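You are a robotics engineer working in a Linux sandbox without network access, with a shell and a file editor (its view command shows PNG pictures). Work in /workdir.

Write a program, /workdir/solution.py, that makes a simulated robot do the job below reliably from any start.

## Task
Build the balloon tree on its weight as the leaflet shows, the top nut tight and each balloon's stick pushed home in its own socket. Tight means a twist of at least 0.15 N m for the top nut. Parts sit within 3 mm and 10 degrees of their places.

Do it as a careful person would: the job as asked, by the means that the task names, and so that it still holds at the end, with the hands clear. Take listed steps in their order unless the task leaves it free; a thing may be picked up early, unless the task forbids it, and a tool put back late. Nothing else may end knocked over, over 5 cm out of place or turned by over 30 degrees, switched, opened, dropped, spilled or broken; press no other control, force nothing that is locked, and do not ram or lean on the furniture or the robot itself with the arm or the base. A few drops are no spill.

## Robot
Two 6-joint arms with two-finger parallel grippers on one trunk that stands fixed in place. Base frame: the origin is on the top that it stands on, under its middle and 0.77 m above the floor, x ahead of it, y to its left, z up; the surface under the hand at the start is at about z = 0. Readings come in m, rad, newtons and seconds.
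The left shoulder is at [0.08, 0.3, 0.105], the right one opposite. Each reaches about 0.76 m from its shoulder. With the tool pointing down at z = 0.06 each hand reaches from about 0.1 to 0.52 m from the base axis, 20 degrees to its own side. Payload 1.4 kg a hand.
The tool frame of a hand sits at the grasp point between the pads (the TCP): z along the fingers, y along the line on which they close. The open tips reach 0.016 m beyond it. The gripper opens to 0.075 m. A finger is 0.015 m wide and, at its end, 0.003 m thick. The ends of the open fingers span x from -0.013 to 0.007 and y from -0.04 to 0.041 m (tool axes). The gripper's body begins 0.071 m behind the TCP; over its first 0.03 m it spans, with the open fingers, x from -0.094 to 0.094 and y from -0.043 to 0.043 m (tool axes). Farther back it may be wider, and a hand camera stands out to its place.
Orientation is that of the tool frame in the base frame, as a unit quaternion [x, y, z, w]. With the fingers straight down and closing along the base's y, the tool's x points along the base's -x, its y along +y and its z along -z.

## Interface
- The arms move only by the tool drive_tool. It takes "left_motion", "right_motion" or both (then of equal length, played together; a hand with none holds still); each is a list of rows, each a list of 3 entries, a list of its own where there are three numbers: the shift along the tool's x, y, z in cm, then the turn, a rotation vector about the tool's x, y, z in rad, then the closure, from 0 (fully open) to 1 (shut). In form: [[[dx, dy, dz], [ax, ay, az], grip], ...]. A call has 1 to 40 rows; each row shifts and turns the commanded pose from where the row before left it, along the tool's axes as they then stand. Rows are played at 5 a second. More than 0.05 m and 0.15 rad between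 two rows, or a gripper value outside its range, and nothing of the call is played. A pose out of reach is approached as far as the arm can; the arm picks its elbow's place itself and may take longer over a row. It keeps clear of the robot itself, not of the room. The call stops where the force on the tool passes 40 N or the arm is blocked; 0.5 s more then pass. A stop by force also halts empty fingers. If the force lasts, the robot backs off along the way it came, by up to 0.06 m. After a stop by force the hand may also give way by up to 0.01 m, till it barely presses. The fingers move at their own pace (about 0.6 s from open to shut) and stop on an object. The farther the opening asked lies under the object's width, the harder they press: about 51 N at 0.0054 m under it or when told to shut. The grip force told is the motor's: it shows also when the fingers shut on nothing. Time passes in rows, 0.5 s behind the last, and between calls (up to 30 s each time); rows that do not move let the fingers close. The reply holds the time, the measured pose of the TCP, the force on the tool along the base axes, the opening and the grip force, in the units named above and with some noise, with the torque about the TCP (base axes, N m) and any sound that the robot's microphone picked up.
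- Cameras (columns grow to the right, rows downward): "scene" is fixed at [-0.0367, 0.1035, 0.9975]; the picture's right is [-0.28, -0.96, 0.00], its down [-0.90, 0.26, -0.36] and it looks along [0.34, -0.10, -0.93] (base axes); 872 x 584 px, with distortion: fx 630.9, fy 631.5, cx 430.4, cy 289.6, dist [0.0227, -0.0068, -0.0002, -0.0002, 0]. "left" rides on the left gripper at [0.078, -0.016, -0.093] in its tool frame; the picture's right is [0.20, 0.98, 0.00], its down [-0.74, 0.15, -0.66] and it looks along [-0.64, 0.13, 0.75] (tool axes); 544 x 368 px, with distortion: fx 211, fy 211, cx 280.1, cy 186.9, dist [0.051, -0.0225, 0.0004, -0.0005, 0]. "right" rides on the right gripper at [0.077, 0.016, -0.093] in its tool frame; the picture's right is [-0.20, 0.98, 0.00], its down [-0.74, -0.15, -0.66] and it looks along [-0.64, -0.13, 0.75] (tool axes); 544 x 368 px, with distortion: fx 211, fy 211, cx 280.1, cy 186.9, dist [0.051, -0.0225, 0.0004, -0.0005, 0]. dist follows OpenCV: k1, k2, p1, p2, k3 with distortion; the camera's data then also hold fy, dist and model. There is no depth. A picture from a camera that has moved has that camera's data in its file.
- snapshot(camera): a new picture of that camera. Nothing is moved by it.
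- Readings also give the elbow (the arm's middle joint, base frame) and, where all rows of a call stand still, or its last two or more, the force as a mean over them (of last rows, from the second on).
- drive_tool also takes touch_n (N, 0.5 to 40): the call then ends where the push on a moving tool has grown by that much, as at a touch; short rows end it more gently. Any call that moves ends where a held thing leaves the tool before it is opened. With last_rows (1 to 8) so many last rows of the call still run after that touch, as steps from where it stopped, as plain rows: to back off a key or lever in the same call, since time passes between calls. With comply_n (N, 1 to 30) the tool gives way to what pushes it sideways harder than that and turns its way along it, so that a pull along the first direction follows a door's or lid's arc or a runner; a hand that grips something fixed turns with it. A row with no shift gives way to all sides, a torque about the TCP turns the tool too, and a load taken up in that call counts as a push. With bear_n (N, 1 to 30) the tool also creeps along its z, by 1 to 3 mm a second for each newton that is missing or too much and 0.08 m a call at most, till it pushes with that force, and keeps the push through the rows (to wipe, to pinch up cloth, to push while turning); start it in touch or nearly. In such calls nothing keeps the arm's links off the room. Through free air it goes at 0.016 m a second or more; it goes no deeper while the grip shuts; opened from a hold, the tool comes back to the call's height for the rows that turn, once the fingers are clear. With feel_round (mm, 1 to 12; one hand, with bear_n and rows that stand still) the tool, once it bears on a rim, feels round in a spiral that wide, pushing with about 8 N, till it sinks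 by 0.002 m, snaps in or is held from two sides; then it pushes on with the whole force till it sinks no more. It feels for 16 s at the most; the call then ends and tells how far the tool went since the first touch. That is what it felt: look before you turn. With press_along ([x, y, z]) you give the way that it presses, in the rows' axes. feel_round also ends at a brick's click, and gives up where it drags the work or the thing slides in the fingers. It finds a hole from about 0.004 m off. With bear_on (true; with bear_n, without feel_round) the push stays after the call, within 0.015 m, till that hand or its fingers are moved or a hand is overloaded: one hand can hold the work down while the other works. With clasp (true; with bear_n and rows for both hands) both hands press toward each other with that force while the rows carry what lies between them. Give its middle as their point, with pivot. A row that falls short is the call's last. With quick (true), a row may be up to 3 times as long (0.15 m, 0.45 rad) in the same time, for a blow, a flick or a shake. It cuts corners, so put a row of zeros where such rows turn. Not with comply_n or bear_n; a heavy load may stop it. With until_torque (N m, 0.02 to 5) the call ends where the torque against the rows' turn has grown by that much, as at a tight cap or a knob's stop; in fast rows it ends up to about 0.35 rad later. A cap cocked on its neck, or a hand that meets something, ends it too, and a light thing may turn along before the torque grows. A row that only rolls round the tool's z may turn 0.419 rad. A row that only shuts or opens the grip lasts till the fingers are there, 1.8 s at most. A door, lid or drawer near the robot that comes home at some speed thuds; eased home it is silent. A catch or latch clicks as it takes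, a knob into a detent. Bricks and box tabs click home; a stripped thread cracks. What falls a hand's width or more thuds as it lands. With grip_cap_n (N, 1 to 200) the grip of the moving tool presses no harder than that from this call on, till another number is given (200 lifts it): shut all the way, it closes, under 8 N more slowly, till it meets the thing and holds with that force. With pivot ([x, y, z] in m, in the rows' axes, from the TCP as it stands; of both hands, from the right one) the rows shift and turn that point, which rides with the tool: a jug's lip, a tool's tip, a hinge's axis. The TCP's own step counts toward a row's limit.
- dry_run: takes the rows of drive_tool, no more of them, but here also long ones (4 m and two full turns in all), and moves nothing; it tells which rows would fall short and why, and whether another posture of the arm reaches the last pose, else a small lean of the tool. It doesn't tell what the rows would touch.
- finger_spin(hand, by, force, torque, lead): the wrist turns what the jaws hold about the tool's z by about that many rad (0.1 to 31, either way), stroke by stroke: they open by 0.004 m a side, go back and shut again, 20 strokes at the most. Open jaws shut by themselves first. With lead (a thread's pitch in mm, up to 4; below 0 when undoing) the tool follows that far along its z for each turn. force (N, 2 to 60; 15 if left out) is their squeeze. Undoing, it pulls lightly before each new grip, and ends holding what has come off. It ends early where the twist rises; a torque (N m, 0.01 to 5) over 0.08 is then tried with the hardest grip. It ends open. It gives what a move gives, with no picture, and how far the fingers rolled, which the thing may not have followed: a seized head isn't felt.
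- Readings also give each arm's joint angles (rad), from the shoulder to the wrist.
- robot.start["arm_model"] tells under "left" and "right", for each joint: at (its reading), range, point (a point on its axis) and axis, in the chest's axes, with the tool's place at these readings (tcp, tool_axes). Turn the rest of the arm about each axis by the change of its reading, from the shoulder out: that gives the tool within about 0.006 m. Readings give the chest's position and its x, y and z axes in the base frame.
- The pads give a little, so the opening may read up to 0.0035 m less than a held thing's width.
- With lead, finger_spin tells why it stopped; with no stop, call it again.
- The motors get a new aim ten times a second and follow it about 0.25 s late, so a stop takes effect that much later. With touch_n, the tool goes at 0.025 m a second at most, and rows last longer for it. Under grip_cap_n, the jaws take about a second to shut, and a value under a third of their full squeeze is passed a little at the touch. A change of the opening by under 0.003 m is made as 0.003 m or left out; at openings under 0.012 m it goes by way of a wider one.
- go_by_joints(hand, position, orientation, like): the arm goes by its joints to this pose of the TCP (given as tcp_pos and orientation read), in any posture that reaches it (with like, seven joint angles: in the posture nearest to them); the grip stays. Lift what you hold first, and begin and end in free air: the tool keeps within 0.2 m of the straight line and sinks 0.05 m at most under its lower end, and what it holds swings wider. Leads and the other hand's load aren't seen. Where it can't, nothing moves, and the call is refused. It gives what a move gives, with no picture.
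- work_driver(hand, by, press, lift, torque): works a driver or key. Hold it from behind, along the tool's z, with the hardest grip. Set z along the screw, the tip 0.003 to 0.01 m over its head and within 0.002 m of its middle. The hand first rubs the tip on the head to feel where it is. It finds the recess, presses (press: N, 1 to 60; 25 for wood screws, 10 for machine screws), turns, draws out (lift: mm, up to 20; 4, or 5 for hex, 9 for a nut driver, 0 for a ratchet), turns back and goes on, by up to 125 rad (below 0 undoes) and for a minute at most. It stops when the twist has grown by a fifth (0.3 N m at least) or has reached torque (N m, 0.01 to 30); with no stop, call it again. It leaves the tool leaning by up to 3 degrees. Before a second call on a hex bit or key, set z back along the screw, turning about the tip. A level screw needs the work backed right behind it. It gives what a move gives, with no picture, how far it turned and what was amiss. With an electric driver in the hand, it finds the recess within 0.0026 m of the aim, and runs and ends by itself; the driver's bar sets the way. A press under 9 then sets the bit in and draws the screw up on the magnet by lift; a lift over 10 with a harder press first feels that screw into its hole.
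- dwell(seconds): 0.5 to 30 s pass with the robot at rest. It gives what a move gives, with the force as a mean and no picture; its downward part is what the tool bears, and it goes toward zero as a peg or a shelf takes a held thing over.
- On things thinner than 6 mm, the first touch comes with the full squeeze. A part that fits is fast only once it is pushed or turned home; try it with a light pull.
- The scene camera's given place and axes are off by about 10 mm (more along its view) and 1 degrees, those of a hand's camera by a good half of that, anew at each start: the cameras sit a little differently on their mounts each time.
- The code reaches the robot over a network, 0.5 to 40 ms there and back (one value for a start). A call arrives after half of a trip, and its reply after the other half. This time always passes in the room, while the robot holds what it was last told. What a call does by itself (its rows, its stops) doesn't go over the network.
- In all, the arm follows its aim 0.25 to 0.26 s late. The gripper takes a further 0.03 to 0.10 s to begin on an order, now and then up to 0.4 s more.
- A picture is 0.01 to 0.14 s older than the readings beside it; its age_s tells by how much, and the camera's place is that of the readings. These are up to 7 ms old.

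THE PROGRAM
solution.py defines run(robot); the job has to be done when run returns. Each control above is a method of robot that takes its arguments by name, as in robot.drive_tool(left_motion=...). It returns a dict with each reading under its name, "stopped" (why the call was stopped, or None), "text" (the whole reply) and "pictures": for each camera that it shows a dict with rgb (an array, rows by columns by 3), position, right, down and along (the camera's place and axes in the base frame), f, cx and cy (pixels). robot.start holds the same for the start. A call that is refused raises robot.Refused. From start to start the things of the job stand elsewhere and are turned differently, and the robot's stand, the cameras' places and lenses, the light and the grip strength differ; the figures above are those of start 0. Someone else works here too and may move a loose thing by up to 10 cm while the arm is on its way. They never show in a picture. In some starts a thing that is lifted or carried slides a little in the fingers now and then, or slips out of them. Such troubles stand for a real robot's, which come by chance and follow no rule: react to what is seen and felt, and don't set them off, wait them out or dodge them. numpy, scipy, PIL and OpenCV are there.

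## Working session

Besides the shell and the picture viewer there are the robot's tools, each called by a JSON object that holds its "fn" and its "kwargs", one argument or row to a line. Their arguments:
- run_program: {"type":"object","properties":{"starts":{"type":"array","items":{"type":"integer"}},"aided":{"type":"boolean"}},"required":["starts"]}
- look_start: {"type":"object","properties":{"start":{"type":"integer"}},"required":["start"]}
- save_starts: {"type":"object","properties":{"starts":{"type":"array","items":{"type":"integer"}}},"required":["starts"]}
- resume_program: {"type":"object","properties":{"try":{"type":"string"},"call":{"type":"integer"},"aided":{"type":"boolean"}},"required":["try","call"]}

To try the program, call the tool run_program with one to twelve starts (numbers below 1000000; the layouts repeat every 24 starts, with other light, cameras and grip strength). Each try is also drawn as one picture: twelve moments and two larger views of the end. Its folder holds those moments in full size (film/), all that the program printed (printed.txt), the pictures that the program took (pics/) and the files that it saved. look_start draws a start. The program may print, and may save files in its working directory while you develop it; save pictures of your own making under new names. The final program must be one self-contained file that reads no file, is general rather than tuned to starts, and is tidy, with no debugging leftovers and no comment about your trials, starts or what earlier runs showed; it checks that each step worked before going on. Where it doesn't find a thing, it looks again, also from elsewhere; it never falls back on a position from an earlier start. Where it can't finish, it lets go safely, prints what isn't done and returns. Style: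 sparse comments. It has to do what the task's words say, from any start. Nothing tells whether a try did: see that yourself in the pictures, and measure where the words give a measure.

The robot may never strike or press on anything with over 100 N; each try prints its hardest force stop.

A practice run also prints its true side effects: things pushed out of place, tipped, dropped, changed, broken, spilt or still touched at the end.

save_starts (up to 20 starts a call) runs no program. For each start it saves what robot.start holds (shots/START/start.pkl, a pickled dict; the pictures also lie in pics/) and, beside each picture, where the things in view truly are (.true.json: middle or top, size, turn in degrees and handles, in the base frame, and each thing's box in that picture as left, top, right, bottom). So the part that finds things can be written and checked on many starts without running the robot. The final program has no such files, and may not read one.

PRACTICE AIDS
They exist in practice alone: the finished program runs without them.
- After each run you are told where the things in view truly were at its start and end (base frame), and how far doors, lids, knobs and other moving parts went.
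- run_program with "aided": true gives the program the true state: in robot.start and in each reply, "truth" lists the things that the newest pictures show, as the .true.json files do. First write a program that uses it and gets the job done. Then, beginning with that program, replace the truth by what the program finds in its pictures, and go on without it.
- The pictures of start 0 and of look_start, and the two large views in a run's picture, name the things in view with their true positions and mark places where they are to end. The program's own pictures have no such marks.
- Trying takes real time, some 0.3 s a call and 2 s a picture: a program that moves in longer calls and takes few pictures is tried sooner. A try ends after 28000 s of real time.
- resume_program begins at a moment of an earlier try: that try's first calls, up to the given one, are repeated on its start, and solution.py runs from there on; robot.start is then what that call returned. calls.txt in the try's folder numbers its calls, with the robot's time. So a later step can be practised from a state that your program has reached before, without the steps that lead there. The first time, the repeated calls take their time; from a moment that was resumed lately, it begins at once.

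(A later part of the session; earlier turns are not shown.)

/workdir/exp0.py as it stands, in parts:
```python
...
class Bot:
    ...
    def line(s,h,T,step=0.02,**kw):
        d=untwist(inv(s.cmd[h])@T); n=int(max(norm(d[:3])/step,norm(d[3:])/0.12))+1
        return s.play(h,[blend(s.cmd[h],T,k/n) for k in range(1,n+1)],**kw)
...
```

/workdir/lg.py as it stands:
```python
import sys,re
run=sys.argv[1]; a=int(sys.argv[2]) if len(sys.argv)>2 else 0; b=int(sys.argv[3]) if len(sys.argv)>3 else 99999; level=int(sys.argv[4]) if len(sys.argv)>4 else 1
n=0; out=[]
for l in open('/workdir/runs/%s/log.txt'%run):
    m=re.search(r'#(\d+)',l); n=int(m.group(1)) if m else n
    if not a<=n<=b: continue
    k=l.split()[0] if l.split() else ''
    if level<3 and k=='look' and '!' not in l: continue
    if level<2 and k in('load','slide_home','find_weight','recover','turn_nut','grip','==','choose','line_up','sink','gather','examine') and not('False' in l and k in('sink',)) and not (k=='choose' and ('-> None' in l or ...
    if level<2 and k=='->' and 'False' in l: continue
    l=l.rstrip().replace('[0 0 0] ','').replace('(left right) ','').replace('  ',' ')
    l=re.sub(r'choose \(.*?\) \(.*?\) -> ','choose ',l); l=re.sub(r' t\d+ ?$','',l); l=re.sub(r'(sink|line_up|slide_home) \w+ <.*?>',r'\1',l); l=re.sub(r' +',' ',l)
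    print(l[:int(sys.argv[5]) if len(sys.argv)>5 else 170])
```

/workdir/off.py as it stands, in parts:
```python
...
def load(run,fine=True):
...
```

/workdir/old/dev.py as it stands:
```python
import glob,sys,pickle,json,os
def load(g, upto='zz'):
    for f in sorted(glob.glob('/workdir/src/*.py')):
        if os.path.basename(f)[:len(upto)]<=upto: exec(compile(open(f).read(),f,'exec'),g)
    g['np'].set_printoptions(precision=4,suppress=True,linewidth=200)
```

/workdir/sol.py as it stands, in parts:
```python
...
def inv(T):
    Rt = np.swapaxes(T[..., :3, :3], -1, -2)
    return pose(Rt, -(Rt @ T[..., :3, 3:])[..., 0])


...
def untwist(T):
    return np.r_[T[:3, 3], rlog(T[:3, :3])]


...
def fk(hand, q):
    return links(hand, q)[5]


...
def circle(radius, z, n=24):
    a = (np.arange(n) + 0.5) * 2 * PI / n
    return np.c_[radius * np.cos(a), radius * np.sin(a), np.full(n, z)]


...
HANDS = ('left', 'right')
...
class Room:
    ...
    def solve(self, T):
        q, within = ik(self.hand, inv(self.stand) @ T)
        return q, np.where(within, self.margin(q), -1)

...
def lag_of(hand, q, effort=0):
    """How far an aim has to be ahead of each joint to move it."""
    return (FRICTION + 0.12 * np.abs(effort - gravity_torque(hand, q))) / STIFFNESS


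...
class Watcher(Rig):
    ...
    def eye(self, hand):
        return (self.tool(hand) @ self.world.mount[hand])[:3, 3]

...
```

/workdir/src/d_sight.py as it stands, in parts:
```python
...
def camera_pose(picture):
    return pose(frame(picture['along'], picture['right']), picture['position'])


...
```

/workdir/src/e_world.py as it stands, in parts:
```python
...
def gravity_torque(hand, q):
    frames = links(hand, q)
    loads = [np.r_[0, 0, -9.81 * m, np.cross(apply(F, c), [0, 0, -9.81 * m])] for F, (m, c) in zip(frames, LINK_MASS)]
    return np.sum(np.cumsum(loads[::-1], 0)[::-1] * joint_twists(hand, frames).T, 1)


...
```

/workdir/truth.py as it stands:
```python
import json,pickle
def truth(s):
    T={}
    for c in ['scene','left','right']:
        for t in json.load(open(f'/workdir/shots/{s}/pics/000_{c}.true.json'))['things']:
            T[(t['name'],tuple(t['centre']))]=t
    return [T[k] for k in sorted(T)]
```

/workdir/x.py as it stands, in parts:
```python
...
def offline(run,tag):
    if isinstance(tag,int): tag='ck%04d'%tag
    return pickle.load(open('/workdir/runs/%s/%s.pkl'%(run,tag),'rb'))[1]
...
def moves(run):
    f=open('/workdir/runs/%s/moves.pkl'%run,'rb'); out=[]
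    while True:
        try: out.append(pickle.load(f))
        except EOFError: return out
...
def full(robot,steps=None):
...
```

```bash
cd /workdir && python lg.py 036_start0 0 64 3 | head -20; python vw.py 036_start0 90l 96s 2>&1 | tail -1; ls runs/036_start0 | grep look | tr '\n' ' '; cat vw.py
```

```text
survey #0
 gather (. . . . . . .) -> purple[203 160 5]/t2 purple[339 279 5]/t2 teal[194 268 5]/t1 teal[492 267 26]/t83 pink[346 170 5]/t0 pink[264 309 5]/t2 star[408 318 3]/t1 bow[
== ck #47 t95 cpu 12 wall 125
stand_weight #48
 best_stand -> [260 -40 0] yaw 0 from [353 -2 0] yaw 21, [0.69 0.54 0.91 0.68 0.91 0.86 0.66 0.88 0.66 0.91 0.91 0.74 0.9 ] #48 t95 cpu9
 take left weight rod/a48/z70 [353 -2 0] #48
 look #51 l: weight 304/0.52
 look #53 l: weight 314/0.55
 grip left weight rod/a48/z70 (left) 200 -> gap9.9 F[-1 1 2] #56
 look #62 l+s: weight 429/0.58
== ck #63 t125 cpu 22 wall 163
examine bow #64

look_51l.jpg look_53l.jpg look_61l.jpg look_67r.jpg look_69r.jpg look_74r.jpg look_76r.jpg look_81r.jpg look_83r.jpg look_90l.jpg look_94s.jpg look_95l.jpg look_96r.jpg import sys,cv2; from mont import mont
run=sys.argv[1]; ims=[cv2.imread('runs/%s/look_%s.jpg'%(run,k)) for k in sys.argv[2:]]
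n=len(ims); s=.72 if n<=4 else .48
mont([cv2.resize(i,None,fx=s,fy=s,interpolation=cv2.INTER_AREA) for i in ims],2 if n<=4 else 3,'v/a.png')
```

```bash
cd /workdir && ls runs/036_start9 | grep look | tr '\n' ' '; python - <<'E'
import cv2,numpy as np
a=cv2.imread('runs/036_start9/look_91s.jpg'); print(a.shape); cv2.imwrite('v/a.png',a)
E
```

```text
look_91s.jpg look_92s.jpg look_93l.jpg look_94r.jpg look_97s.jpg look_98l.jpg look_99r.jpg (730, 1090, 3)
```

View /workdir/v/a.png

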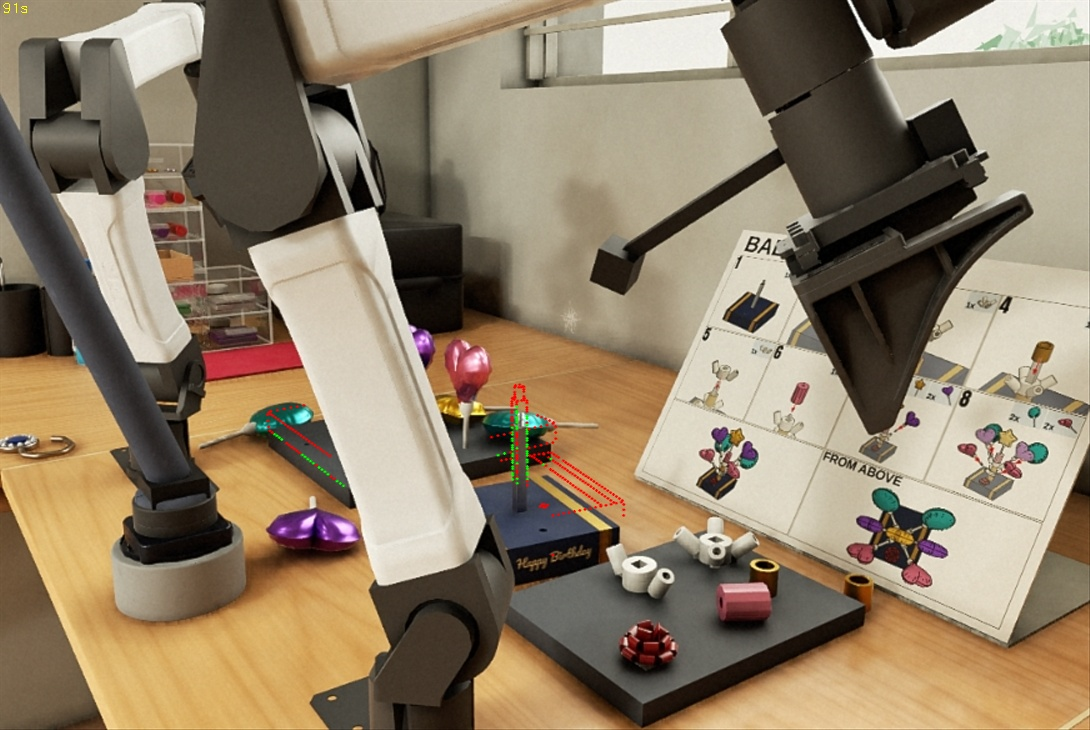

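```bash
cd /workdir && cat src/f_find.py
```

```text
# ---------------------------------------------------------------- finding things

RNG = np.random.default_rng(0)
BODY_PAINT = {'purple': 'purple', 'teal': 'teal', 'pink': 'pink', 'star': 'gold', 'bow': 'red', 'nut': 'rose',
              'hub4': 'white', 'hub2': 'white', 'sleeve': 'gold'}
NEEDED = {'purple': 2, 'teal': 2, 'pink': 2, 'star': 1, 'bow': 1, 'nut': 1, 'hub4': 1, 'hub2': 1, 'sleeve': 2}
RESTING = {'sleeve': (0, 90), 'nut': (0, 90), 'bow': (0, 39, 129, 180), 'hub2': (0, 90, 180), 'hub4': (0, 180)}
SUNK = {'bow': 0, **dict.fromkeys(BALLOONS, 0.018)}
LOOSE, SEATED = np.repeat([0.006, 0.24], 3), np.array([0.006, 0.006, 0.001, 0.03, 0.03, 0.24])
EVIDENCE = np.concatenate([PAINT_TABLE + 0.4 * np.clip(1 - PAINT_TABLE - GROUND, 0, 1), [1 - GROUND]])


def heart_of(kind):
    return np.array([0, 0, BELLY.get(kind, {'bow': 0.011, 'hub4': 0.011, 'hub2': 0.011}.get(kind, 0))])


def floor_height(P, supports):
    height = np.zeros(P.shape[:-1])
    for shape, T in supports:
        top = shape.solids[0][3].max(0)
        inside = (np.abs((P - T[:3, 3]) @ T[:3, :2]) < top[:2] - 0.002).all(-1)
        height = np.maximum(height, inside * top[2])
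    return height


def colour_score(shape, Ts, shots, supports=None):
    """How well the colours in the shots agree with the shape standing at each of the poses."""
    P = apply(Ts, shape.probes[:, :3])
    N = shape.probes[:, 3:6] @ np.swapaxes(Ts[:, :3, :3], 1, 2)
    paint = shape.probes[:, 6].astype(int)
    total, count = 0, 0
    for shot in shots:
        codes = shot.look_up(P)
        facing = np.sum(N * (shot.C[:3, 3] - Ts[:, None, :3, 3]), -1) >= 0
        seen = (codes >= 0) * np.where(facing, 1, 0.5)
        total = total + EVIDENCE[np.where(facing, paint, -1), codes] * seen
        count = count + seen
    score = ((total + 0.3) / (count + 1)).mean(1)
    if supports is not None:
        above = (P[..., 2] - floor_height(P, supports)).min(1)
        score -= np.minimum(10 * np.maximum(-above, 0), 0.3) + np.minimum(4 * np.maximum(above - 0.008, 0), 0.15)
    return score


def differ(kind, A, B, shift=0.008, turn=0.35):
    """Whether two poses of a thing are really different, given its symmetry."""
    D, fold = inv(A) @ B, SHAPES[kind].fold
    if kind == 'sleeve' and D[2, 2] < 0:
        D = D @ pose(rx(PI))
    spin = abs(wrap(heading(swing(D[:3, 2], EZ) @ D[:3, 0]), 2 * PI / fold)) if fold else 0
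    return norm(apply(D, heart_of(kind)) - heart_of(kind)) > shift or max(angle(D[:3, 2], EZ), spin) > turn


def best_distinct(kind, Ts, score, n, **apart):
    chosen = []
    for i in np.argsort(-score)[:25 * n]:
        if len(chosen) < n and all(differ(kind, Ts[j], Ts[i], **apart) for j in chosen):
            chosen.append(i)
    return Ts[chosen], score[chosen]


def climb(kind, seeds, shots, steps, supports=None, chains=8, rounds=9):
    """Improve the best of the seed poses by random steps (shifts and turns along the base's axes)."""
    shape, heart = SHAPES[kind], heart_of(kind)
    Ts, score = best_distinct(kind, seeds, colour_score(shape, seeds, shots, supports), chains, turn=0.5)
    for k in range(rounds):
        x = RNG.normal(size=(len(Ts) * 24, 6)) * steps * 0.8 ** k * (RNG.random((len(Ts) * 24, 6)) < 0.6)
        old = np.repeat(Ts, 24, 0)
        R = Rotation.from_rotvec(x[:, 3:]).as_matrix() @ old[:, :3, :3]
        trial = pose(R, old[:, :3, 3] + (old[:, :3, :3] - R) @ heart + x[:, :3])
        tried = colour_score(shape, trial, shots, supports).reshape(-1, 24)
        better = tried.max(1) > score
        Ts[better] = trial[np.arange(len(Ts)) * 24 + tried.argmax(1)][better]
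        score = np.maximum(score, tried.max(1))
    return best_distinct(kind, Ts, score, chains)


def find_standing(kind, shots, xs, ys, yaws):
    """The pose of something that stands flat on the table."""
    grid = brick(xs, ys, yaws)
    seeds = pose(rz(grid[:, 2]), grid * [1, 1, 0])
    Ts, score = climb(kind, seeds, shots, [0.015, 0.015, 0, 0, 0, 0.15], chains=3, rounds=10)
    return Ts[0], score[0]


def doubt(kind, T, sigma):
    """Covariance of a pose in its own axes, from spreads along the base's axes about the thing's heart."""
    A = adjoint(pose(T[:3, :3].T, heart_of(kind)))
    return A @ np.diag(np.square(sigma)) @ A.T


def settle(kind, T, shots, others, sigma):
    """Fit one pose to the edges; gives the pose and how well the edges agree."""
    shape, prior = SHAPES[kind], doubt(kind, T, sigma)
    x, rounds = np.zeros(6), 7
    for turn in range(rounds):
        if turn % 3 == 0:
            edges = [e for e in (Edges(shot, shape, T, shot.bodies + others) for shot in shots) if e.count > 5]
        H, b, A = np.zeros((6, 6)), np.zeros(6), adjoint(T)
        for e in edges:
            e.place(T)
            e.search(1.8 + 0.0045 * e.scale * max(0, 1 - turn / 5) ** 2)
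            H6, b6 = e.equations(4e-4)
            H, b = H + A.T @ H6 @ A, b + A.T @ b6
        dx = np.linalg.solve(np.eye(6) + prior @ H, prior) @ (b + H @ x) - x
        x, T = x + dx, T @ twist(dx)
    return T, agreement(edges)


def agreement(edges):
    return sum(e.agreement() * e.count for e in edges) / (sum(e.count for e in edges) + 20)


def clearest(shots, point, n):
    """The shots that show a place best, from different sides."""
    near = point + 0.012 * np.vstack([np.zeros(3), np.eye(3), -np.eye(3)])
    worth = {s: np.mean(s.look_up(near) >= 0) * s.f[0] / max(norm(s.C[:3, 3] - point), 0.1) for s in shots}
    chosen = []
    while len(chosen) < n and worth and max(worth.values()) > 0:
        chosen.append(max(worth, key=worth.get))
        del worth[chosen[-1]]
        for s in worth:
            worth[s] *= min(1, 0.6 + angle(s.C[:3, 3] - point, chosen[-1].C[:3, 3] - point))
    return chosen


def attitudes(kind):
    yaws = np.arange(24) * PI / 12
    if kind in BALLOONS:
        lying = [rx(pitch) @ rz(roll) for pitch in (1.2, 1.55, 1.85) for roll in (-0.7, -0.3, 0, 0.3, 0.7)]
        return np.concatenate([rz(yaws[:12])] + [rz(yaws) @ R for R in lying])
    spins = np.arange(3) * 2 * PI / 3 / SHAPES[kind].fold if SHAPES[kind].fold else [0]
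    return np.concatenate([rz(yaws) @ rx(tilt) @ rz(spin) for tilt in np.linspace(0, PI, 7) for spin in spins])


def at_rest(kind, point, supports):
    """The poses in which a part stays on the top under the point, or stands in a hole of it."""
    turns, floor, found = rz(np.arange(24) * PI / 12), floor_height(point, supports), []
    for tilt in RESTING.get(kind, ()):
        R = np.concatenate([turns @ rx(np.radians(tilt)) @ rz(spin) for spin in ((0, PI / 4) if kind == 'bow' else (0,))])
        p = point - R @ heart_of(kind)
        p[:, 2] = floor - (R @ SHAPES[kind].corners.T)[:, 2].min(1)
        found += list(pose(R, p))
    if kind in SUNK and floor > 0:
        found += list(pose(turns[:12], [point[0], point[1], floor - SUNK[kind]]))
    return np.array(found)


def fit_at(kind, point, shots, others, supports, extra=()):
    """Poses that a thing of this kind might have near the point, best first: (worth, pose, spreads)."""
    views = clearest(shots, point, 6)
    if not views:
        return []
    R = attitudes(kind)
    seeds = np.concatenate([pose(R, point - R @ heart_of(kind)), np.reshape(extra, (-1, 4, 4))])
    step = 0.008 if kind in BALLOONS else 0.005
    tries = [(climb(kind, seeds, views, [step] * 3 + [0.25] * 3, supports), LOOSE, 0)]
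    resting = at_rest(kind, point, supports)
    if len(resting):
        tries.append((climb(kind, resting, views, [step, step, 0, 0, 0, 0.25]), SEATED, 0.13))
    found = []
    for (Ts, score), sigma, bonus in tries:
        for T in Ts[score > max(score[0] - 0.1, 0.45)][:4]:
            T, agree = settle(kind, T, views[:5], others, sigma)
            colour = colour_score(SHAPES[kind], T[None], views, None if bonus else supports)[0]
            if agree > 0.17:
                found.append((agree + colour + bonus, T, sigma))
    return sorted(found, key=lambda f: -f[0])


class Ballot:
    """Where in a region the shots agree on a colour."""

    def __init__(self, shots, low, high, cell=0.007):
        axes = [np.arange(a, b, cell) for a, b in zip(low, high)] + [np.array([0.012, 0.028, 0.045, 0.1])]
        self.P, self.shots, self.cell = np.stack(np.meshgrid(*axes, indexing='ij'), -1), shots, cell
        self.pixels = []
        for shot in shots:
            uv, _, inside = shot.project(self.P.reshape(-1, 3))
            self.pixels.append((np.flatnonzero(inside), (uv[inside] + 0.5).astype(np.int32) @ [1, shot.size[0]]))

    def peaks(self, kind, n):
        total, count = np.zeros((2, self.P.size // 3))
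        for shot, (i, pixel) in zip(self.shots, self.pixels):
            codes = shot.codes.ravel()[pixel]
            total[i] += PAINT[BODY_PAINT[kind]][codes] * (codes >= 0)
            count[i] += codes >= 0
        blur = (0.012 if kind in BALLOONS else 0.005) / self.cell
        votes = ndimage.gaussian_filter((total / (count + 1)).reshape(self.P.shape[:3]), (blur, blur, 0))
        wide = int(9 * blur) + 7
        votes -= np.maximum(ndimage.grey_opening(votes, (wide, 1, 1)), ndimage.grey_opening(votes, (1, wide, 1)))
        if kind not in BALLOONS:
            votes[..., -1] = 0
        out = []
        while len(out) < n and votes.max() > 0.15:
            out.append(self.P[np.unravel_index(votes.argmax(), votes.shape)])
            votes[norm((self.P - out[-1])[..., :2]) < (0.05 if kind in BALLOONS else 0.022)] = 0
        return out


def find_parts(wanted, shots, known, supports, low=(0.05, -0.58), high=(0.62, 0.75)):
    """Look for parts that aren't among the known bodies; gives (kind, worth, pose, spreads) for each."""
    ballot, known, found = Ballot(shots, low, high), list(known), []
    for shot in shots:
        shot.blank([body for body in known if not any(body[1] is T for _, T in supports)], afresh=True)
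    for kind, n in wanted.items():
        options = []
        for point in ballot.peaks(kind, n + 8):
            options += fit_at(kind, point, shots, known, supports)[:1]
            sure = [T for worth, T, _ in options if worth > 1.25]
            if sum(all(differ(kind, A, B, 0.02, 9) for B in sure[:k]) for k, A in enumerate(sure)) >= n:
                break
        for worth, T, sigma in sorted(options, key=lambda f: -f[0]):
            heart = apply(T, heart_of(kind))[None]
            free = all(shape.distance(apply(inv(B), heart))[0] > 0.005 for shape, B in known)
            if n and free and worth > 0.9:
                n -= 1
                found.append((kind, worth, T, sigma))
                known.append((SHAPES[kind], T))
                for shot in shots:
                    shot.blank(known[-1:])
    return found


def balance(shots, slabs):
    """Take each camera's colour cast out, going by the grey boards."""
    gains = {}
    for camera in {shot.camera for shot in shots}:
        greys = [BOARD_TINT[None] * 0.3]
        for shot in (s for s in shots if s.camera == camera):
            uv, _, inside = shot.project(np.vstack([apply(t.T, t.shape.probes[:36, :3]) for t in slabs]))
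            rgb = shot.colours(uv[inside])
            greys.append(rgb[(PAINT['grey'][colour_code(rgb)] > 0.3) & (rgb[:, 1] > 0.17)])
        greys = np.vstack(greys)
        gains[camera] = np.float32(np.clip(BOARD_TINT / np.median(greys / greys[:, 1:2], 0), 0.87, 1.15) / 255)
    for shot in shots:
        shot.gain = gains[shot.camera]
    return gains


def hole_darkness(T, shots):
    P = apply(T, np.vstack([np.zeros(3), circle(0.007, 0, 8)]) + BOW_HOLE)
    dips = [0]
    for shot in shots:
        uv, depth, inside = shot.project(P)
        if inside.all() and not shot.hidden(P[:1], shot.bodies)[0]:
            light = shot.colours(uv).sum(1) + 0.03
            dips.append(np.clip(1 - light[0] / np.median(light[1:]), 0, 1) * min(1, shot.f[0] / depth[0] / 1000))
    return sum(dips)


def socket_side(T, shots, bodies):
    """Positive if the nut's socket is on the +z end of the pose: its hole is grey inside, the threaded one dark red."""
    vote = 0
    for shot in shots:
        end = np.sign((shot.C[:3, 3] - T[:3, 3]) @ T[:3, 2])
        z = end * NUT / 2
        core, face = (apply(T, np.vstack([circle(r, z, 12) for r in radii])) for radii in ((0.0007, 0.0016), (0.0065, 0.009)))
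        sight = shot.C[:3, 3] - core.mean(0)
        worth = end * unit(sight) @ T[:3, 2] * (0.15 / max(norm(sight), 0.12)) ** 3
        if worth > 0.25 and shot.project(face)[2].all() and not shot.hidden(np.vstack([core, face[:12]]), shot.bodies + bodies).any():
            (r0, g0, _), (r1, g1, _) = (np.median(shot.colours(shot.project(P)[0]), 0) for P in (core, face))
            vote += end * worth * np.clip(0.85 - (r0 - g0) / (r0 + g0 + 0.04) * (r1 + g1 + 0.04) / max(r1 - g1, 0.03), -0.6, 0.6)
    return vote


def changed(before, after):
    """Whether something besides the robot has moved between two pictures of the scene camera."""
    a, b = (cv2.GaussianBlur(shot.rgb * shot.gain, (0, 0), 1.5) for shot in (before, after))
    robot = cv2.dilate(((before.codes < 0) | (after.codes < 0)).astype(np.uint8), np.ones((45, 45)))
    moved = (np.abs(a - b * a.mean() / b.mean()).max(2) > 0.12) & (robot == 0)
    return ndimage.binary_opening(moved, np.ones((4, 4))).sum() > 40


def read_table(world, shots):
    """Calibrate arms and cameras on the boards and the weight, and add these and the leaflet to the world."""
    for shot in shots:
        world.aim(shot)
        shot.blank([], afresh=True)
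    square_on = -PI / 2 + np.linspace(-0.3, 0.3, 4)
    xs = np.arange(0.2, 0.45, 0.03)
    for kind, ys, yaws in (('block', np.arange(0.1, 0.42, 0.03), square_on), ('board', np.arange(-0.38, -0.05, 0.03), square_on),
                           ('weight', np.arange(-0.18, 0.19, 0.03), np.arange(8) * PI / 8)):
        world.add(kind, find_standing(kind, shots, xs, ys, yaws)[0], [0.012, 0.012, 0, 0, 0, 0.06])
    block, board, weight = world.things
    cov = world.cov
    for reach, rounds in ((36, 11), (14, 7), (6, 6)):
        world.cov = cov
        world.absorb(shots, world.things, 0.001, rounds, True, reach)
    if hole_darkness(weight.T @ pose(rz(PI)), shots) > hole_darkness(weight.T, shots):
        weight.T = weight.T @ pose(rz(PI))
    gains = balance(shots, (block, board))
    for shot in shots:
        shot.blank([(weight.shape, weight.T)], afresh=True)
    T, _ = find_standing('leaflet', shots, np.arange(0.56, 0.76, 0.03), np.arange(-0.3, 0.2, 0.05), square_on)
    world.add('leaflet', T, [0.015, 0.008, 0, 0, 0, 0.04])
    return gains
```

```bash
cd /workdir && cat off.py | head -40; python - <<'E'
from x import *
import glob
for s in (0,2,3,4,5,9):
    run='036_start%d'%s
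    ck=sorted(glob.glob('runs/%s/ck0*.pkl'%run))
    j=offline(run,ck[0].split('/')[-1][:-4])
    st=pickle.load(open('shots/%d/start.pkl'%s,'rb'))
    C0=camera_pose(st['pictures']['scene'])
    print(s,ck[0][-8:],C0[:3,3],(untwist(inv(C0)@j.world.mount['scene'])*U).round(1), np.sqrt(j.world.cov.diagonal()[j.world.mount_at['scene']])*U)
E
```

```text
import dev,pickle,json,sys,glob,os; from sol import *
from mont import mont
from truth import truth
KIND={'balloon weight':'weight','balloon block':'block','hub board':'board','spacer sleeve':'sleeve','four-socket hub':'hub4','two-socket hub':'hub2','top nut':'nut','pegged bow':'bow','pink heart balloon':'pink','purple heart balloon':'purple','teal round balloon':'teal','gold star balloon':'star'}
def load(run,fine=True):
    D=pickle.load(open('/workdir/runs/%s/data.pkl'%run,'rb')); shots=[]
    reps=[D['start']]+[l['rep'] for l in D['log']]
    for k,(c,p,st) in enumerate(D['shots']):
        if fine and run<'011':
            for h in HANDS:
                rep=min(reps,key=lambda r:sum(norm(np.delete(r[x+'_joint angles'],2)-D['shots'][k][2][x].q) for x in HANDS if x==h))
                st={**st,h:Stance(h,read_joints(h,rep),st[h].way,st[h].gap)}
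        s=Shot(c,p,st); s.n=k; shots.append(s)
    return D['start'],shots
def draw(shot,es,zoom=1,box=None,flip=True):
    im=shot.rgb[...,::-1].copy(); o=np.zeros(2)
    if box is not None:
        c,hw=box; o=np.array(c)-hw; im=cv2.warpAffine(im,np.array([[zoom,0,-o[0]*zoom],[0,zoom,-o[1]*zoom]],float),(int(2*hw*zoom),)*2,flags=cv2.INTER_CUBIC)
    elif zoom!=1: im=cv2.warpAffine(im,np.array([[zoom,0,0],[0,zoom,0]],float),tuple((shot.size*zoom).astype(int)),flags=cv2.INTER_CUBIC)
    for e in es:
        ok=e.strength*np.exp(-.25*(e.r/e.sigma)**2)
        for u,g in zip(e.uv,ok):
            cv2.circle(im,tuple(((u-o)*zoom*16).astype(int)),12,(0,255,0) if g>.4 else (0,0,255),-1,cv2.LINE_AA,4)
    if flip and shot.camera!='scene': im=im[::-1,::-1].copy()
    cv2.putText(im,str(getattr(shot,'n','')),(2,12),0,.45,(0,255,255))
    return im
def zoomed(s,es,P,half,out=300):
    uv,d,_=s.project(np.array([P])); hw=half*s.f[0]/d[0]
    return draw(s,es,out/2/hw,(uv[0],hw))[:out-1,:out-1]
def edges_of(s,shape,T,others=()):
    e=Edges(s,shape,T,s.bodies+list(others))
    if e.count<3: return []
    e.place(T); e.search(np.full(e.count,1.5)); return [e]
def gauge(w,s):
    tr=[t for t in truth(s) if t['name'] in KIND]; A=np.array([t.T[:2,3] for t in w.things[:3]]); B=np.array([[t for t in tr if KIND[t['name']]==x.kind][0]['centre'][:2] for x in w.things[:3]])
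    a,b=A-A.mean(0),B-B.mean(0); th=np.arctan2(np.sum(a[:,0]*b[:,1]-a[:,1]*b[:,0]),np.sum(a*b)); G=pose(None,np.r_[B.mean(0),0])@pose(rz(th))@pose(None,-np.r_[A.mean(0),0])
    return G,tr,'gauge %.1f° res %.1f wyaw %.0f |'%(np.degrees(th),1e3*norm(apply(G,np.c_[A,[0]*3])[:,:2]-B).max(),wrap(np.degrees(heading(w.things[2].T[:3,0])+th)-[t for t in tr if 'weight' in t['name']][0]['yaw'],360))
def report(w,found,s):
    G,tr,out=gauge(w,s)
    for kind,worth,T,cov in found:
0 0047.pkl [-0.0367  0.1035  0.9975] [ 2.  -3.9 -6.4  0.8  0.3  0.2] [3.7873 4.6119 1.647  0.1732 0.2288 0.4788]
2 0047.pkl [ 0.0208 -0.0836  1.0314] [ 1.1 -6.2  6.7 -0.4 -0.3 -0.2] [3.9486 4.2434 1.3673 0.1566 0.2083 0.4967]
3 0090.pkl [0.1106 0.0658 1.0452] [ -8.2   8.5 -28.2   0.3   0.6  -0.4] [3.6139 5.0627 1.0543 0.1947 0.1646 0.5096]
4 0047.pkl [ 0.0564 -0.1123  1.0104] [ 6.   4.2 -8.9 -0.1 -0.7 -0.6] [4.2231 4.2058 1.3925 0.1656 0.2258 0.4868]
5 0047.pkl [-0.0333 -0.0745  1.0236] [-6.4 -3.  24.5 -0.  -0.  -0.5] [3.9754 4.1519 1.6115 0.1506 0.2353 0.4754]
9 0090.pkl [-0.1728 -0.7465  0.3672] [ 6.6 18.2 21.9  0.8 -0.2  0.1] [6.1815 1.7817 3.6377 0.0913 0.4346 0.149 ]
```

```bash
cd /workdir && cat > t44.py <<'E'
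from x import *
run,a,b=sys.argv[1],int(sys.argv[2]),int(sys.argv[3])
np.set_printoptions(precision=1,suppress=True,linewidth=220)
for m in moves(run):
    if a<=m['n']<=b:
        h=m['h']; d=(fk(h,m['q'])-fk(h,m['q0']))[:3,3]*1e3
        print(m['n'],h[0],m['by'][-2] if m['by'][-1]=='follow' else m['by'][-1],len(m['aims']),'daim',(m['aims'][-1]-m['a0'])*1e3,'dq',(m['q']-m['q0'])*1e3,'lag',(m['aims'][-1]-m['q'])*1e3,'model',lag_of(h,m['q'])*1e3 if m['n']==b else '','dp',d,'F',m['F'].round())
print(m['q'])
E
python t44.py 036_start2 136 146;  python t44.py 036_start2 152 159
```

```text
136 r advance 2 daim [-40.6   6.3 -39.8  -8.8 -84.5 -13.8] dq [-27.9   1.6  -8.7 -15.3 -52.6 -19. ] lag [ -9.1  12.9 -14.9 -15.9 -16.3  -8.5] model  dp [ 3.1  1.9 -5.4] F [-2. -6. -0.]
137 r build 1 daim [  5.   -3.4   4.4  11.6  39.2 -12.5] dq [ 0.7  0.  -0.1 -3.6  3.5 -8. ] lag [ -4.8   9.5 -10.4  -0.7  19.3 -13. ] model  dp [0.4 1.1 0.5] F [-1. -4. -1.]
138 r build 1 daim [ 0.7  3.1  0.   0.   4.  39.5] dq [ 0.4  0.9 -0.2  0.   8.7  8.9] lag [ -4.5  11.7 -10.2  -0.7  14.6  17.7] model  dp [ 0.8 -0.5  0.9] F [-1. -6. -0.]
139 r build 1 daim [  0.4  -2.2   0.    0.  -38.2  10.2] dq [-1.  -0.3 -0.2  0.9 -8.1 13.1] lag [ -3.2   9.8 -10.   -1.6 -15.5  14.8] model  dp [-0.8 -0.7 -0.9] F [-1. -3.  0.]
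142 r put 7 daim [ -7.6  27.4  57.  -58.3 -10.6 -34.8] dq [ -0.9  15.4  27.9 -29.4  -6.3  -9.8] lag [ -9.9  21.8  19.  -30.4 -19.9 -10.2] model  dp [ -1.   -2.8 -11.7] F [-2.  1.  5.]
143 r put 4 daim [  0.2   8.    9.7 -17.6   0.   30.5] dq [ 0.3  0.5  2.7 -6.4  0.3 11.9] lag [-10.   29.4  26.1 -41.6 -20.2   8.3] model  dp [-0.1 -0.1 -0.7] F [-4.  0.  9.]
144 r advance 20 daim [ 20.5  -0.3 -35.8  17.6  10.7  -0. ] dq [ 10.2   0.2   9.9 -11.5  11.2  -7. ] lag [  0.3  28.9 -19.6 -12.5 -20.7  15.4] model  dp [-1.7  1.2 -0.8] F [-1. -8.  2.]
145 r put 3 daim [-20.5   0.3   0.4 -17.6 -10.7   0. ] dq [-6.3  7.  -8.4  8.1 -1.8 10.3] lag [-13.9  22.2 -10.9 -38.2 -29.6   5.1] model  dp [ 1.6 -0.9 -0.3] F [-3. -8.  2.]
146 r build 6 daim [ -1.  -74.3 -59.5 116.5  -0.  -31.4] dq [-12.7 -30.7 -56.2  66.1 -38.4 -18.2] lag [ -2.3 -21.4 -14.2  12.3   8.7  -8.2] model [ 6.9 15.9 17.6  7.3 16.5 13.5] dp [ 0.3  4.2 17. ] F [ 0. -1. -2.]
[ 1.4  0.2  2.   0.9  2.1 -1.6]
152 r advance 2 daim [ 19.2  40.9  51.4 -44.7  22.8  52.3] dq [  9.    3.1  33.1 -22.   11.6  24.8] lag [  8.4  18.8   9.7 -15.2  18.3  19.2] model  dp [-2.4 -4.9 -7.2] F [ 2. -2.  3.]
153 r build 1 daim [ -4.3 -38.4   0.  -16.6  -8.4 -11.1] dq [  1.4  -0.    0.  -14.    2.2   9.5] lag [  2.7 -19.6   9.6 -17.8   7.7  -1.4] model  dp [0.3 2.4 0.3] F [ 1.  4. -0.]
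154 r build 1 daim [  0.   -5.3   0.   13.4   0.  -35.4] dq [ -0.   -4.4   1.1  -3.7  -0.1 -21.6] lag [  2.7 -20.4   8.5  -0.7   7.8 -15.2] model  dp [0.3 1.4 1. ] F [ 1.  6. -0.]
157 r put 7 daim [ -4.   64.   30.8 -48.5 -22.7  47.6] dq [  1.5  18.5  18.2 -16.4  10.6  24.1] lag [ -2.9  25.   21.1 -32.9 -25.5   8.3] model  dp [ 0.  -3.8 -8.2] F [-1.  0.  8.]
158 r advance 20 daim [  8.1   2.  -33.1  12.5   7.6   0.1] dq [ 6.5 -2.4  6.2 -6.6  5.  -2.6] lag [ -1.3  29.4 -18.2 -13.8 -22.9  10.9] model  dp [-1.3  0.7 -0.1] F [-1. -7.  2.]
159 r put 3 daim [-20.2  -2.   -2.6 -12.5 -12.5 -30.1] dq [-6.3  4.7 -7.8  8.7 -3.6  3.3] lag [-15.2  22.7 -12.9 -35.  -31.8 -22.5] model [ 6.9 15.9 17.4  7.1 16.6 13.5] dp [ 1.4 -0.7 -0. ] F [-5. -8.  2.]
[ 1.4  0.2  2.   0.9  2.1 -1.6]
```

```bash
cd /workdir && cat > t45.py <<'E'
from x import *
np.set_printoptions(precision=1,suppress=True,linewidth=220)
import glob
rows=[]
for run in sorted(glob.glob('runs/03[56]_*')):
    run=run[5:]
    for m in moves(run):
        by=m['by']
        if any(k in by for k in ('sink','slide_home','lean','tighten','turn_nut','run_nut','brace','stand_weight')) : continue
        h=m['h']; A=np.vstack([m['a0'],m['aims']]); 
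        g=gravity_torque(h,m['q']); 
        for j in range(6):
            d=np.diff(A[:,j]); nz=np.flatnonzero(np.abs(d)>1e-4)
            if not len(nz): continue
            s=np.sign(d[nz[-1]]); k=len(d)
            while k>0 and d[k-1]*s>=-1e-4: k-=1
            run_len=abs(A[-1,j]-A[k,j]); moved=(m['q'][j]-m['q0'][j])*s
            if k==0 and moved>0.002 or run_len>0.06:
                rows.append((run,h,j,s,(A[-1,j]-m['q'][j])*s,g[j],moved if k==0 else run_len,len(m['aims']),'servo' in by,abs(d[-1]),m['q'][j],m['n']))
pickle.dump(rows,open('fr.pkl','wb'))
for j in range(6):
    print('J',j+1)
    for run in sorted({r[0] for r in rows}):
        out=''
        for h in HANDS:
            R=np.array([r[3:] for r in rows if r[0]==run and r[1]==h and r[2]==j],float)
            X=np.c_[np.ones(len(R)),np.abs(R[:,2]),R[:,0],R[:,0]*R[:,2]] if j else np.c_[np.ones(len(R)),R[:,0]]
            c=np.linalg.solve(X.T@X+1e-3*np.eye(X.shape[1]),X.T@R[:,1]); res=R[:,1]-X@c
            out+='  %s n%d mean %.1f c%s sd %.1f'%(h[0],len(R),R[:,1].mean()*1e3,c*1e3,res.std()*1e3)
        print(run[4:],out)
E
python t45.py
```

```text
Traceback (most recent call last):
  File "/workdir/t45.py", line 7, in <module>
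    for m in moves(run):
             ~~~~~^^^^^
  File "/workdir/x.py", line 110, in moves
    f=open('/workdir/runs/%s/moves.pkl'%run,'rb'); out=[]
FileNotFoundError: [Errno 2] No such file or directory: '/workdir/runs/035_start21/moves.pkl'
```

```bash
cd /workdir && sed -i "s/runs\/03\[56\]_\*/runs\/036_*/" t45.py && python t45.py
```

```text
J 1
start0   l n12 mean 3.7 c[3.7 0.2] sd 2.4  r n17 mean 5.7 c[ 5.9 -1. ] sd 3.0
start2   l n24 mean 6.2 c[ 6.2 -2.7] sd 4.4  r n26 mean 7.8 c[ 8.1 -1.5] sd 2.0
start3   l n67 mean 5.0 c[ 5.8 -3.5] sd 4.2  r n90 mean 4.5 c[ 4.8 -1.5] sd 3.4
start4   l n52 mean 3.7 c[ 3.8 -2.6] sd 4.1  r n68 mean 6.7 c[6.4 2.2] sd 5.8
start5   l n21 mean 5.5 c[ 5.7 -1.6] sd 4.4  r n29 mean 7.0 c[6.7 1.5] sd 3.9
start9   l n35 mean 5.0 c[ 5.7 -3.4] sd 4.9  r n36 mean 6.8 c[ 7.2 -2. ] sd 3.9
J 2
start0   l n13 mean 12.4 c[ 8.2  1.3 -2.   0.1] sd 3.3  r n19 mean 12.4 c[ 6.9  1.4 -2.2  0.4] sd 2.6
start2   l n27 mean 15.7 c[ 7.9  1.7  1.  -0.7] sd 2.8  r n29 mean 13.6 c[ 5.1  2.1 -0.2 -0.3] sd 3.1
start3   l n67 mean 13.2 c[ 5.3  2.   0.7 -0.8] sd 5.0  r n87 mean 15.2 c[ 7.7  1.7  0.4 -0.8] sd 3.6
start4   l n51 mean 14.6 c[ 4.1  1.9  0.1 -0.5] sd 5.2  r n69 mean 18.2 c[11.   1.3  2.8 -0.7] sd 7.5
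start5   l n22 mean 11.0 c[ 3.4  2.3  0.2 -0.5] sd 2.3  r n35 mean 15.5 c[4.3 2.1 0.1 0. ] sd 3.2
start9   l n36 mean 10.9 c[ 9.6 -0.  -1.4  1.1] sd 3.5  r n36 mean 11.8 c[11.7  0.1  1.9 -0.2] sd 3.0
J 3
start0   l n11 mean 18.0 c[-17.1   6.7  49.3  -9.2] sd 3.4  r n18 mean 14.4 c[ 12.3   0.5 -52.4  10.3] sd 4.3
start2   l n23 mean 16.8 c[ 13.    0.7 -14.7   2.7] sd 7.0  r n30 mean 16.6 c[-16.2   6.4  14.7  -3. ] sd 6.3
start3   l n65 mean 17.2 c[ 7.1  1.7 -6.3  1.9] sd 9.1  r n90 mean 17.6 c[-9.2  5.  -0.6  0.1] sd 4.7
start4   l n53 mean 16.8 c[  9.1   1.4 -12.7   2.1] sd 7.2  r n64 mean 15.8 c[12.2  0.7  3.1 -0.5] sd 5.6
start5   l n20 mean 16.5 c[ 4.3  2.4 23.1 -4.6] sd 3.4  r n34 mean 14.6 c[ 16.8  -0.3 -16.6   2.7] sd 4.4
start9   l n30 mean 16.1 c[-27.7   8.4  15.3  -2.8] sd 4.3  r n31 mean 18.0 c[ -0.3   3.6 -54.5  10.5] sd 3.5
J 4
start0   l n13 mean 14.8 c[ 6.2 11.1  0.9 -3.7] sd 3.6  r n19 mean 14.1 c[10.9  5.4 -0.8 -2.6] sd 2.8
start2   l n28 mean 14.3 c[13.5  0.7 -3.9  2.5] sd 7.1  r n32 mean 17.1 c[16.   0.9 -4.1  3.9] sd 4.8
start3   l n74 mean 18.5 c[14.4  4.5 -4.4 -1.8] sd 9.3  r n112 mean 17.8 c[11.2  8.9 -3.   0.8] sd 7.2
start4   l n61 mean 15.3 c[12.9  2.9 -1.1 -0.5] sd 7.6  r n73 mean 21.8 c[17.9  3.7 -8.1  5. ] sd 12.3
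start5   l n22 mean 11.9 c[ 7.6  6.7 -6.4  6.2] sd 5.0  r n44 mean 19.8 c[17.9 -0.2 -7.2  6.3] sd 9.9
start9   l n35 mean 11.9 c[ 5.1 10.2 -4.1  1.8] sd 4.3  r n35 mean 14.3 c[ 4.3 14.4 -5.1  1.7] sd 4.1
J 5
start0   l n13 mean 15.0 c[ 8.  74.  -0.7 37. ] sd 6.4  r n19 mean 12.3 c[ 6.1 24.5 -1.5 -7.6] sd 4.2
start2   l n22 mean 14.6 c[10.1 19.7 -1.8 -4. ] sd 5.6  r n33 mean 14.2 c[ 6.4 33.1 -1.8 -4.9] sd 4.1
start3   l n65 mean 12.5 c[ 9.2 16.4  0.3 -5.3] sd 4.8  r n82 mean 15.6 c[12.  13.7 -2.5 -8.3] sd 3.3
start4   l n56 mean 17.0 c[ 13.6  16.2  -2.3 -10.3] sd 4.1  r n70 mean 17.8 c[13.7 16.1  0.1 -4.2] sd 4.2
start5   l n22 mean 14.5 c[10.6 19.8 -2.6 -1.4] sd 4.8  r n30 mean 15.9 c[10.2 21.9 -0.2 -3.2] sd 3.4
start9   l n37 mean 14.9 c[11.4 20.3 -1.3 -1.1] sd 3.3  r n37 mean 13.8 c[10.1 17.9  0.  -5.7] sd 2.6
J 6
start0   l n13 mean 11.7 c[ 11.7  67.3   2.  -60.3] sd 4.3  r n19 mean 11.5 c[ 11.6   5.3   1.2 -16.4] sd 3.6
start2   l n28 mean 12.7 c[  12.5  -40.1   -2.  -123.8] sd 5.1  r n33 mean 12.8 c[13.1 -9.9  0.6 36. ] sd 3.6
start3   l n66 mean 13.7 c[ 13.1  40.2  -0.9 -20.5] sd 5.7  r n103 mean 15.4 c[ 14.7  72.5  -0.4 -45.5] sd 6.1
start4   l n57 mean 13.8 c[ 13.5  48.   -1.4 135.7] sd 6.8  r n88 mean 15.0 c[ 15.2 -37.1   0.2  39.7] sd 5.1
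start5   l n22 mean 17.3 c[18.2 -9.3  1.  75.7] sd 5.6  r n42 mean 13.2 c[13.9 -6.4  2.6 47.3] sd 5.1
start9   l n36 mean 15.6 c[14.8 48.1 -1.3 21.8] sd 6.0  r n37 mean 13.3 c[ 11.2 269.2   1.3 110.9] sd 8.0
```

```bash
cd /workdir && cat > t46.py <<'E'
import pickle,numpy as np,cv2
rows=pickle.load(open('fr.pkl','rb'))
W,H=500,230
im=np.full((H*6,W*3,3),255,np.uint8)
for j in range(6):
    R=np.array([r[3:] for r in rows if r[2]==j],float)
    for c,(x,name) in enumerate(((R[:,2],'g'),(np.log10(R[:,3]),'log move'),(R[:,7],'q'))):
        lo,hi=x.min()-1e-3,x.max()+1e-3
        for y0 in(0,10,20,30): cv2.line(im,(c*W,j*H+H-30-y0*5),(c*W+W-10,j*H+H-30-y0*5),(200,200,200))
        for xx,r in zip(x,R):
            y=j*H+H-30-int(np.clip(r[1]*1e3,-5,39)*5)
            cv2.circle(im,(c*W+int((xx-lo)/(hi-lo)*(W-15)),y),2,(0,0,220) if r[0]>0 else (220,0,0),-1 if not r[5] else 1)
        cv2.putText(im,'J%d %s %.2f..%.2f'%(j+1,name,lo,hi),(c*W+5,j*H+14),0,.5,(0,0,0))
cv2.imwrite('v/a.png',im)
E
python t46.py
```

```text
(no output)
```

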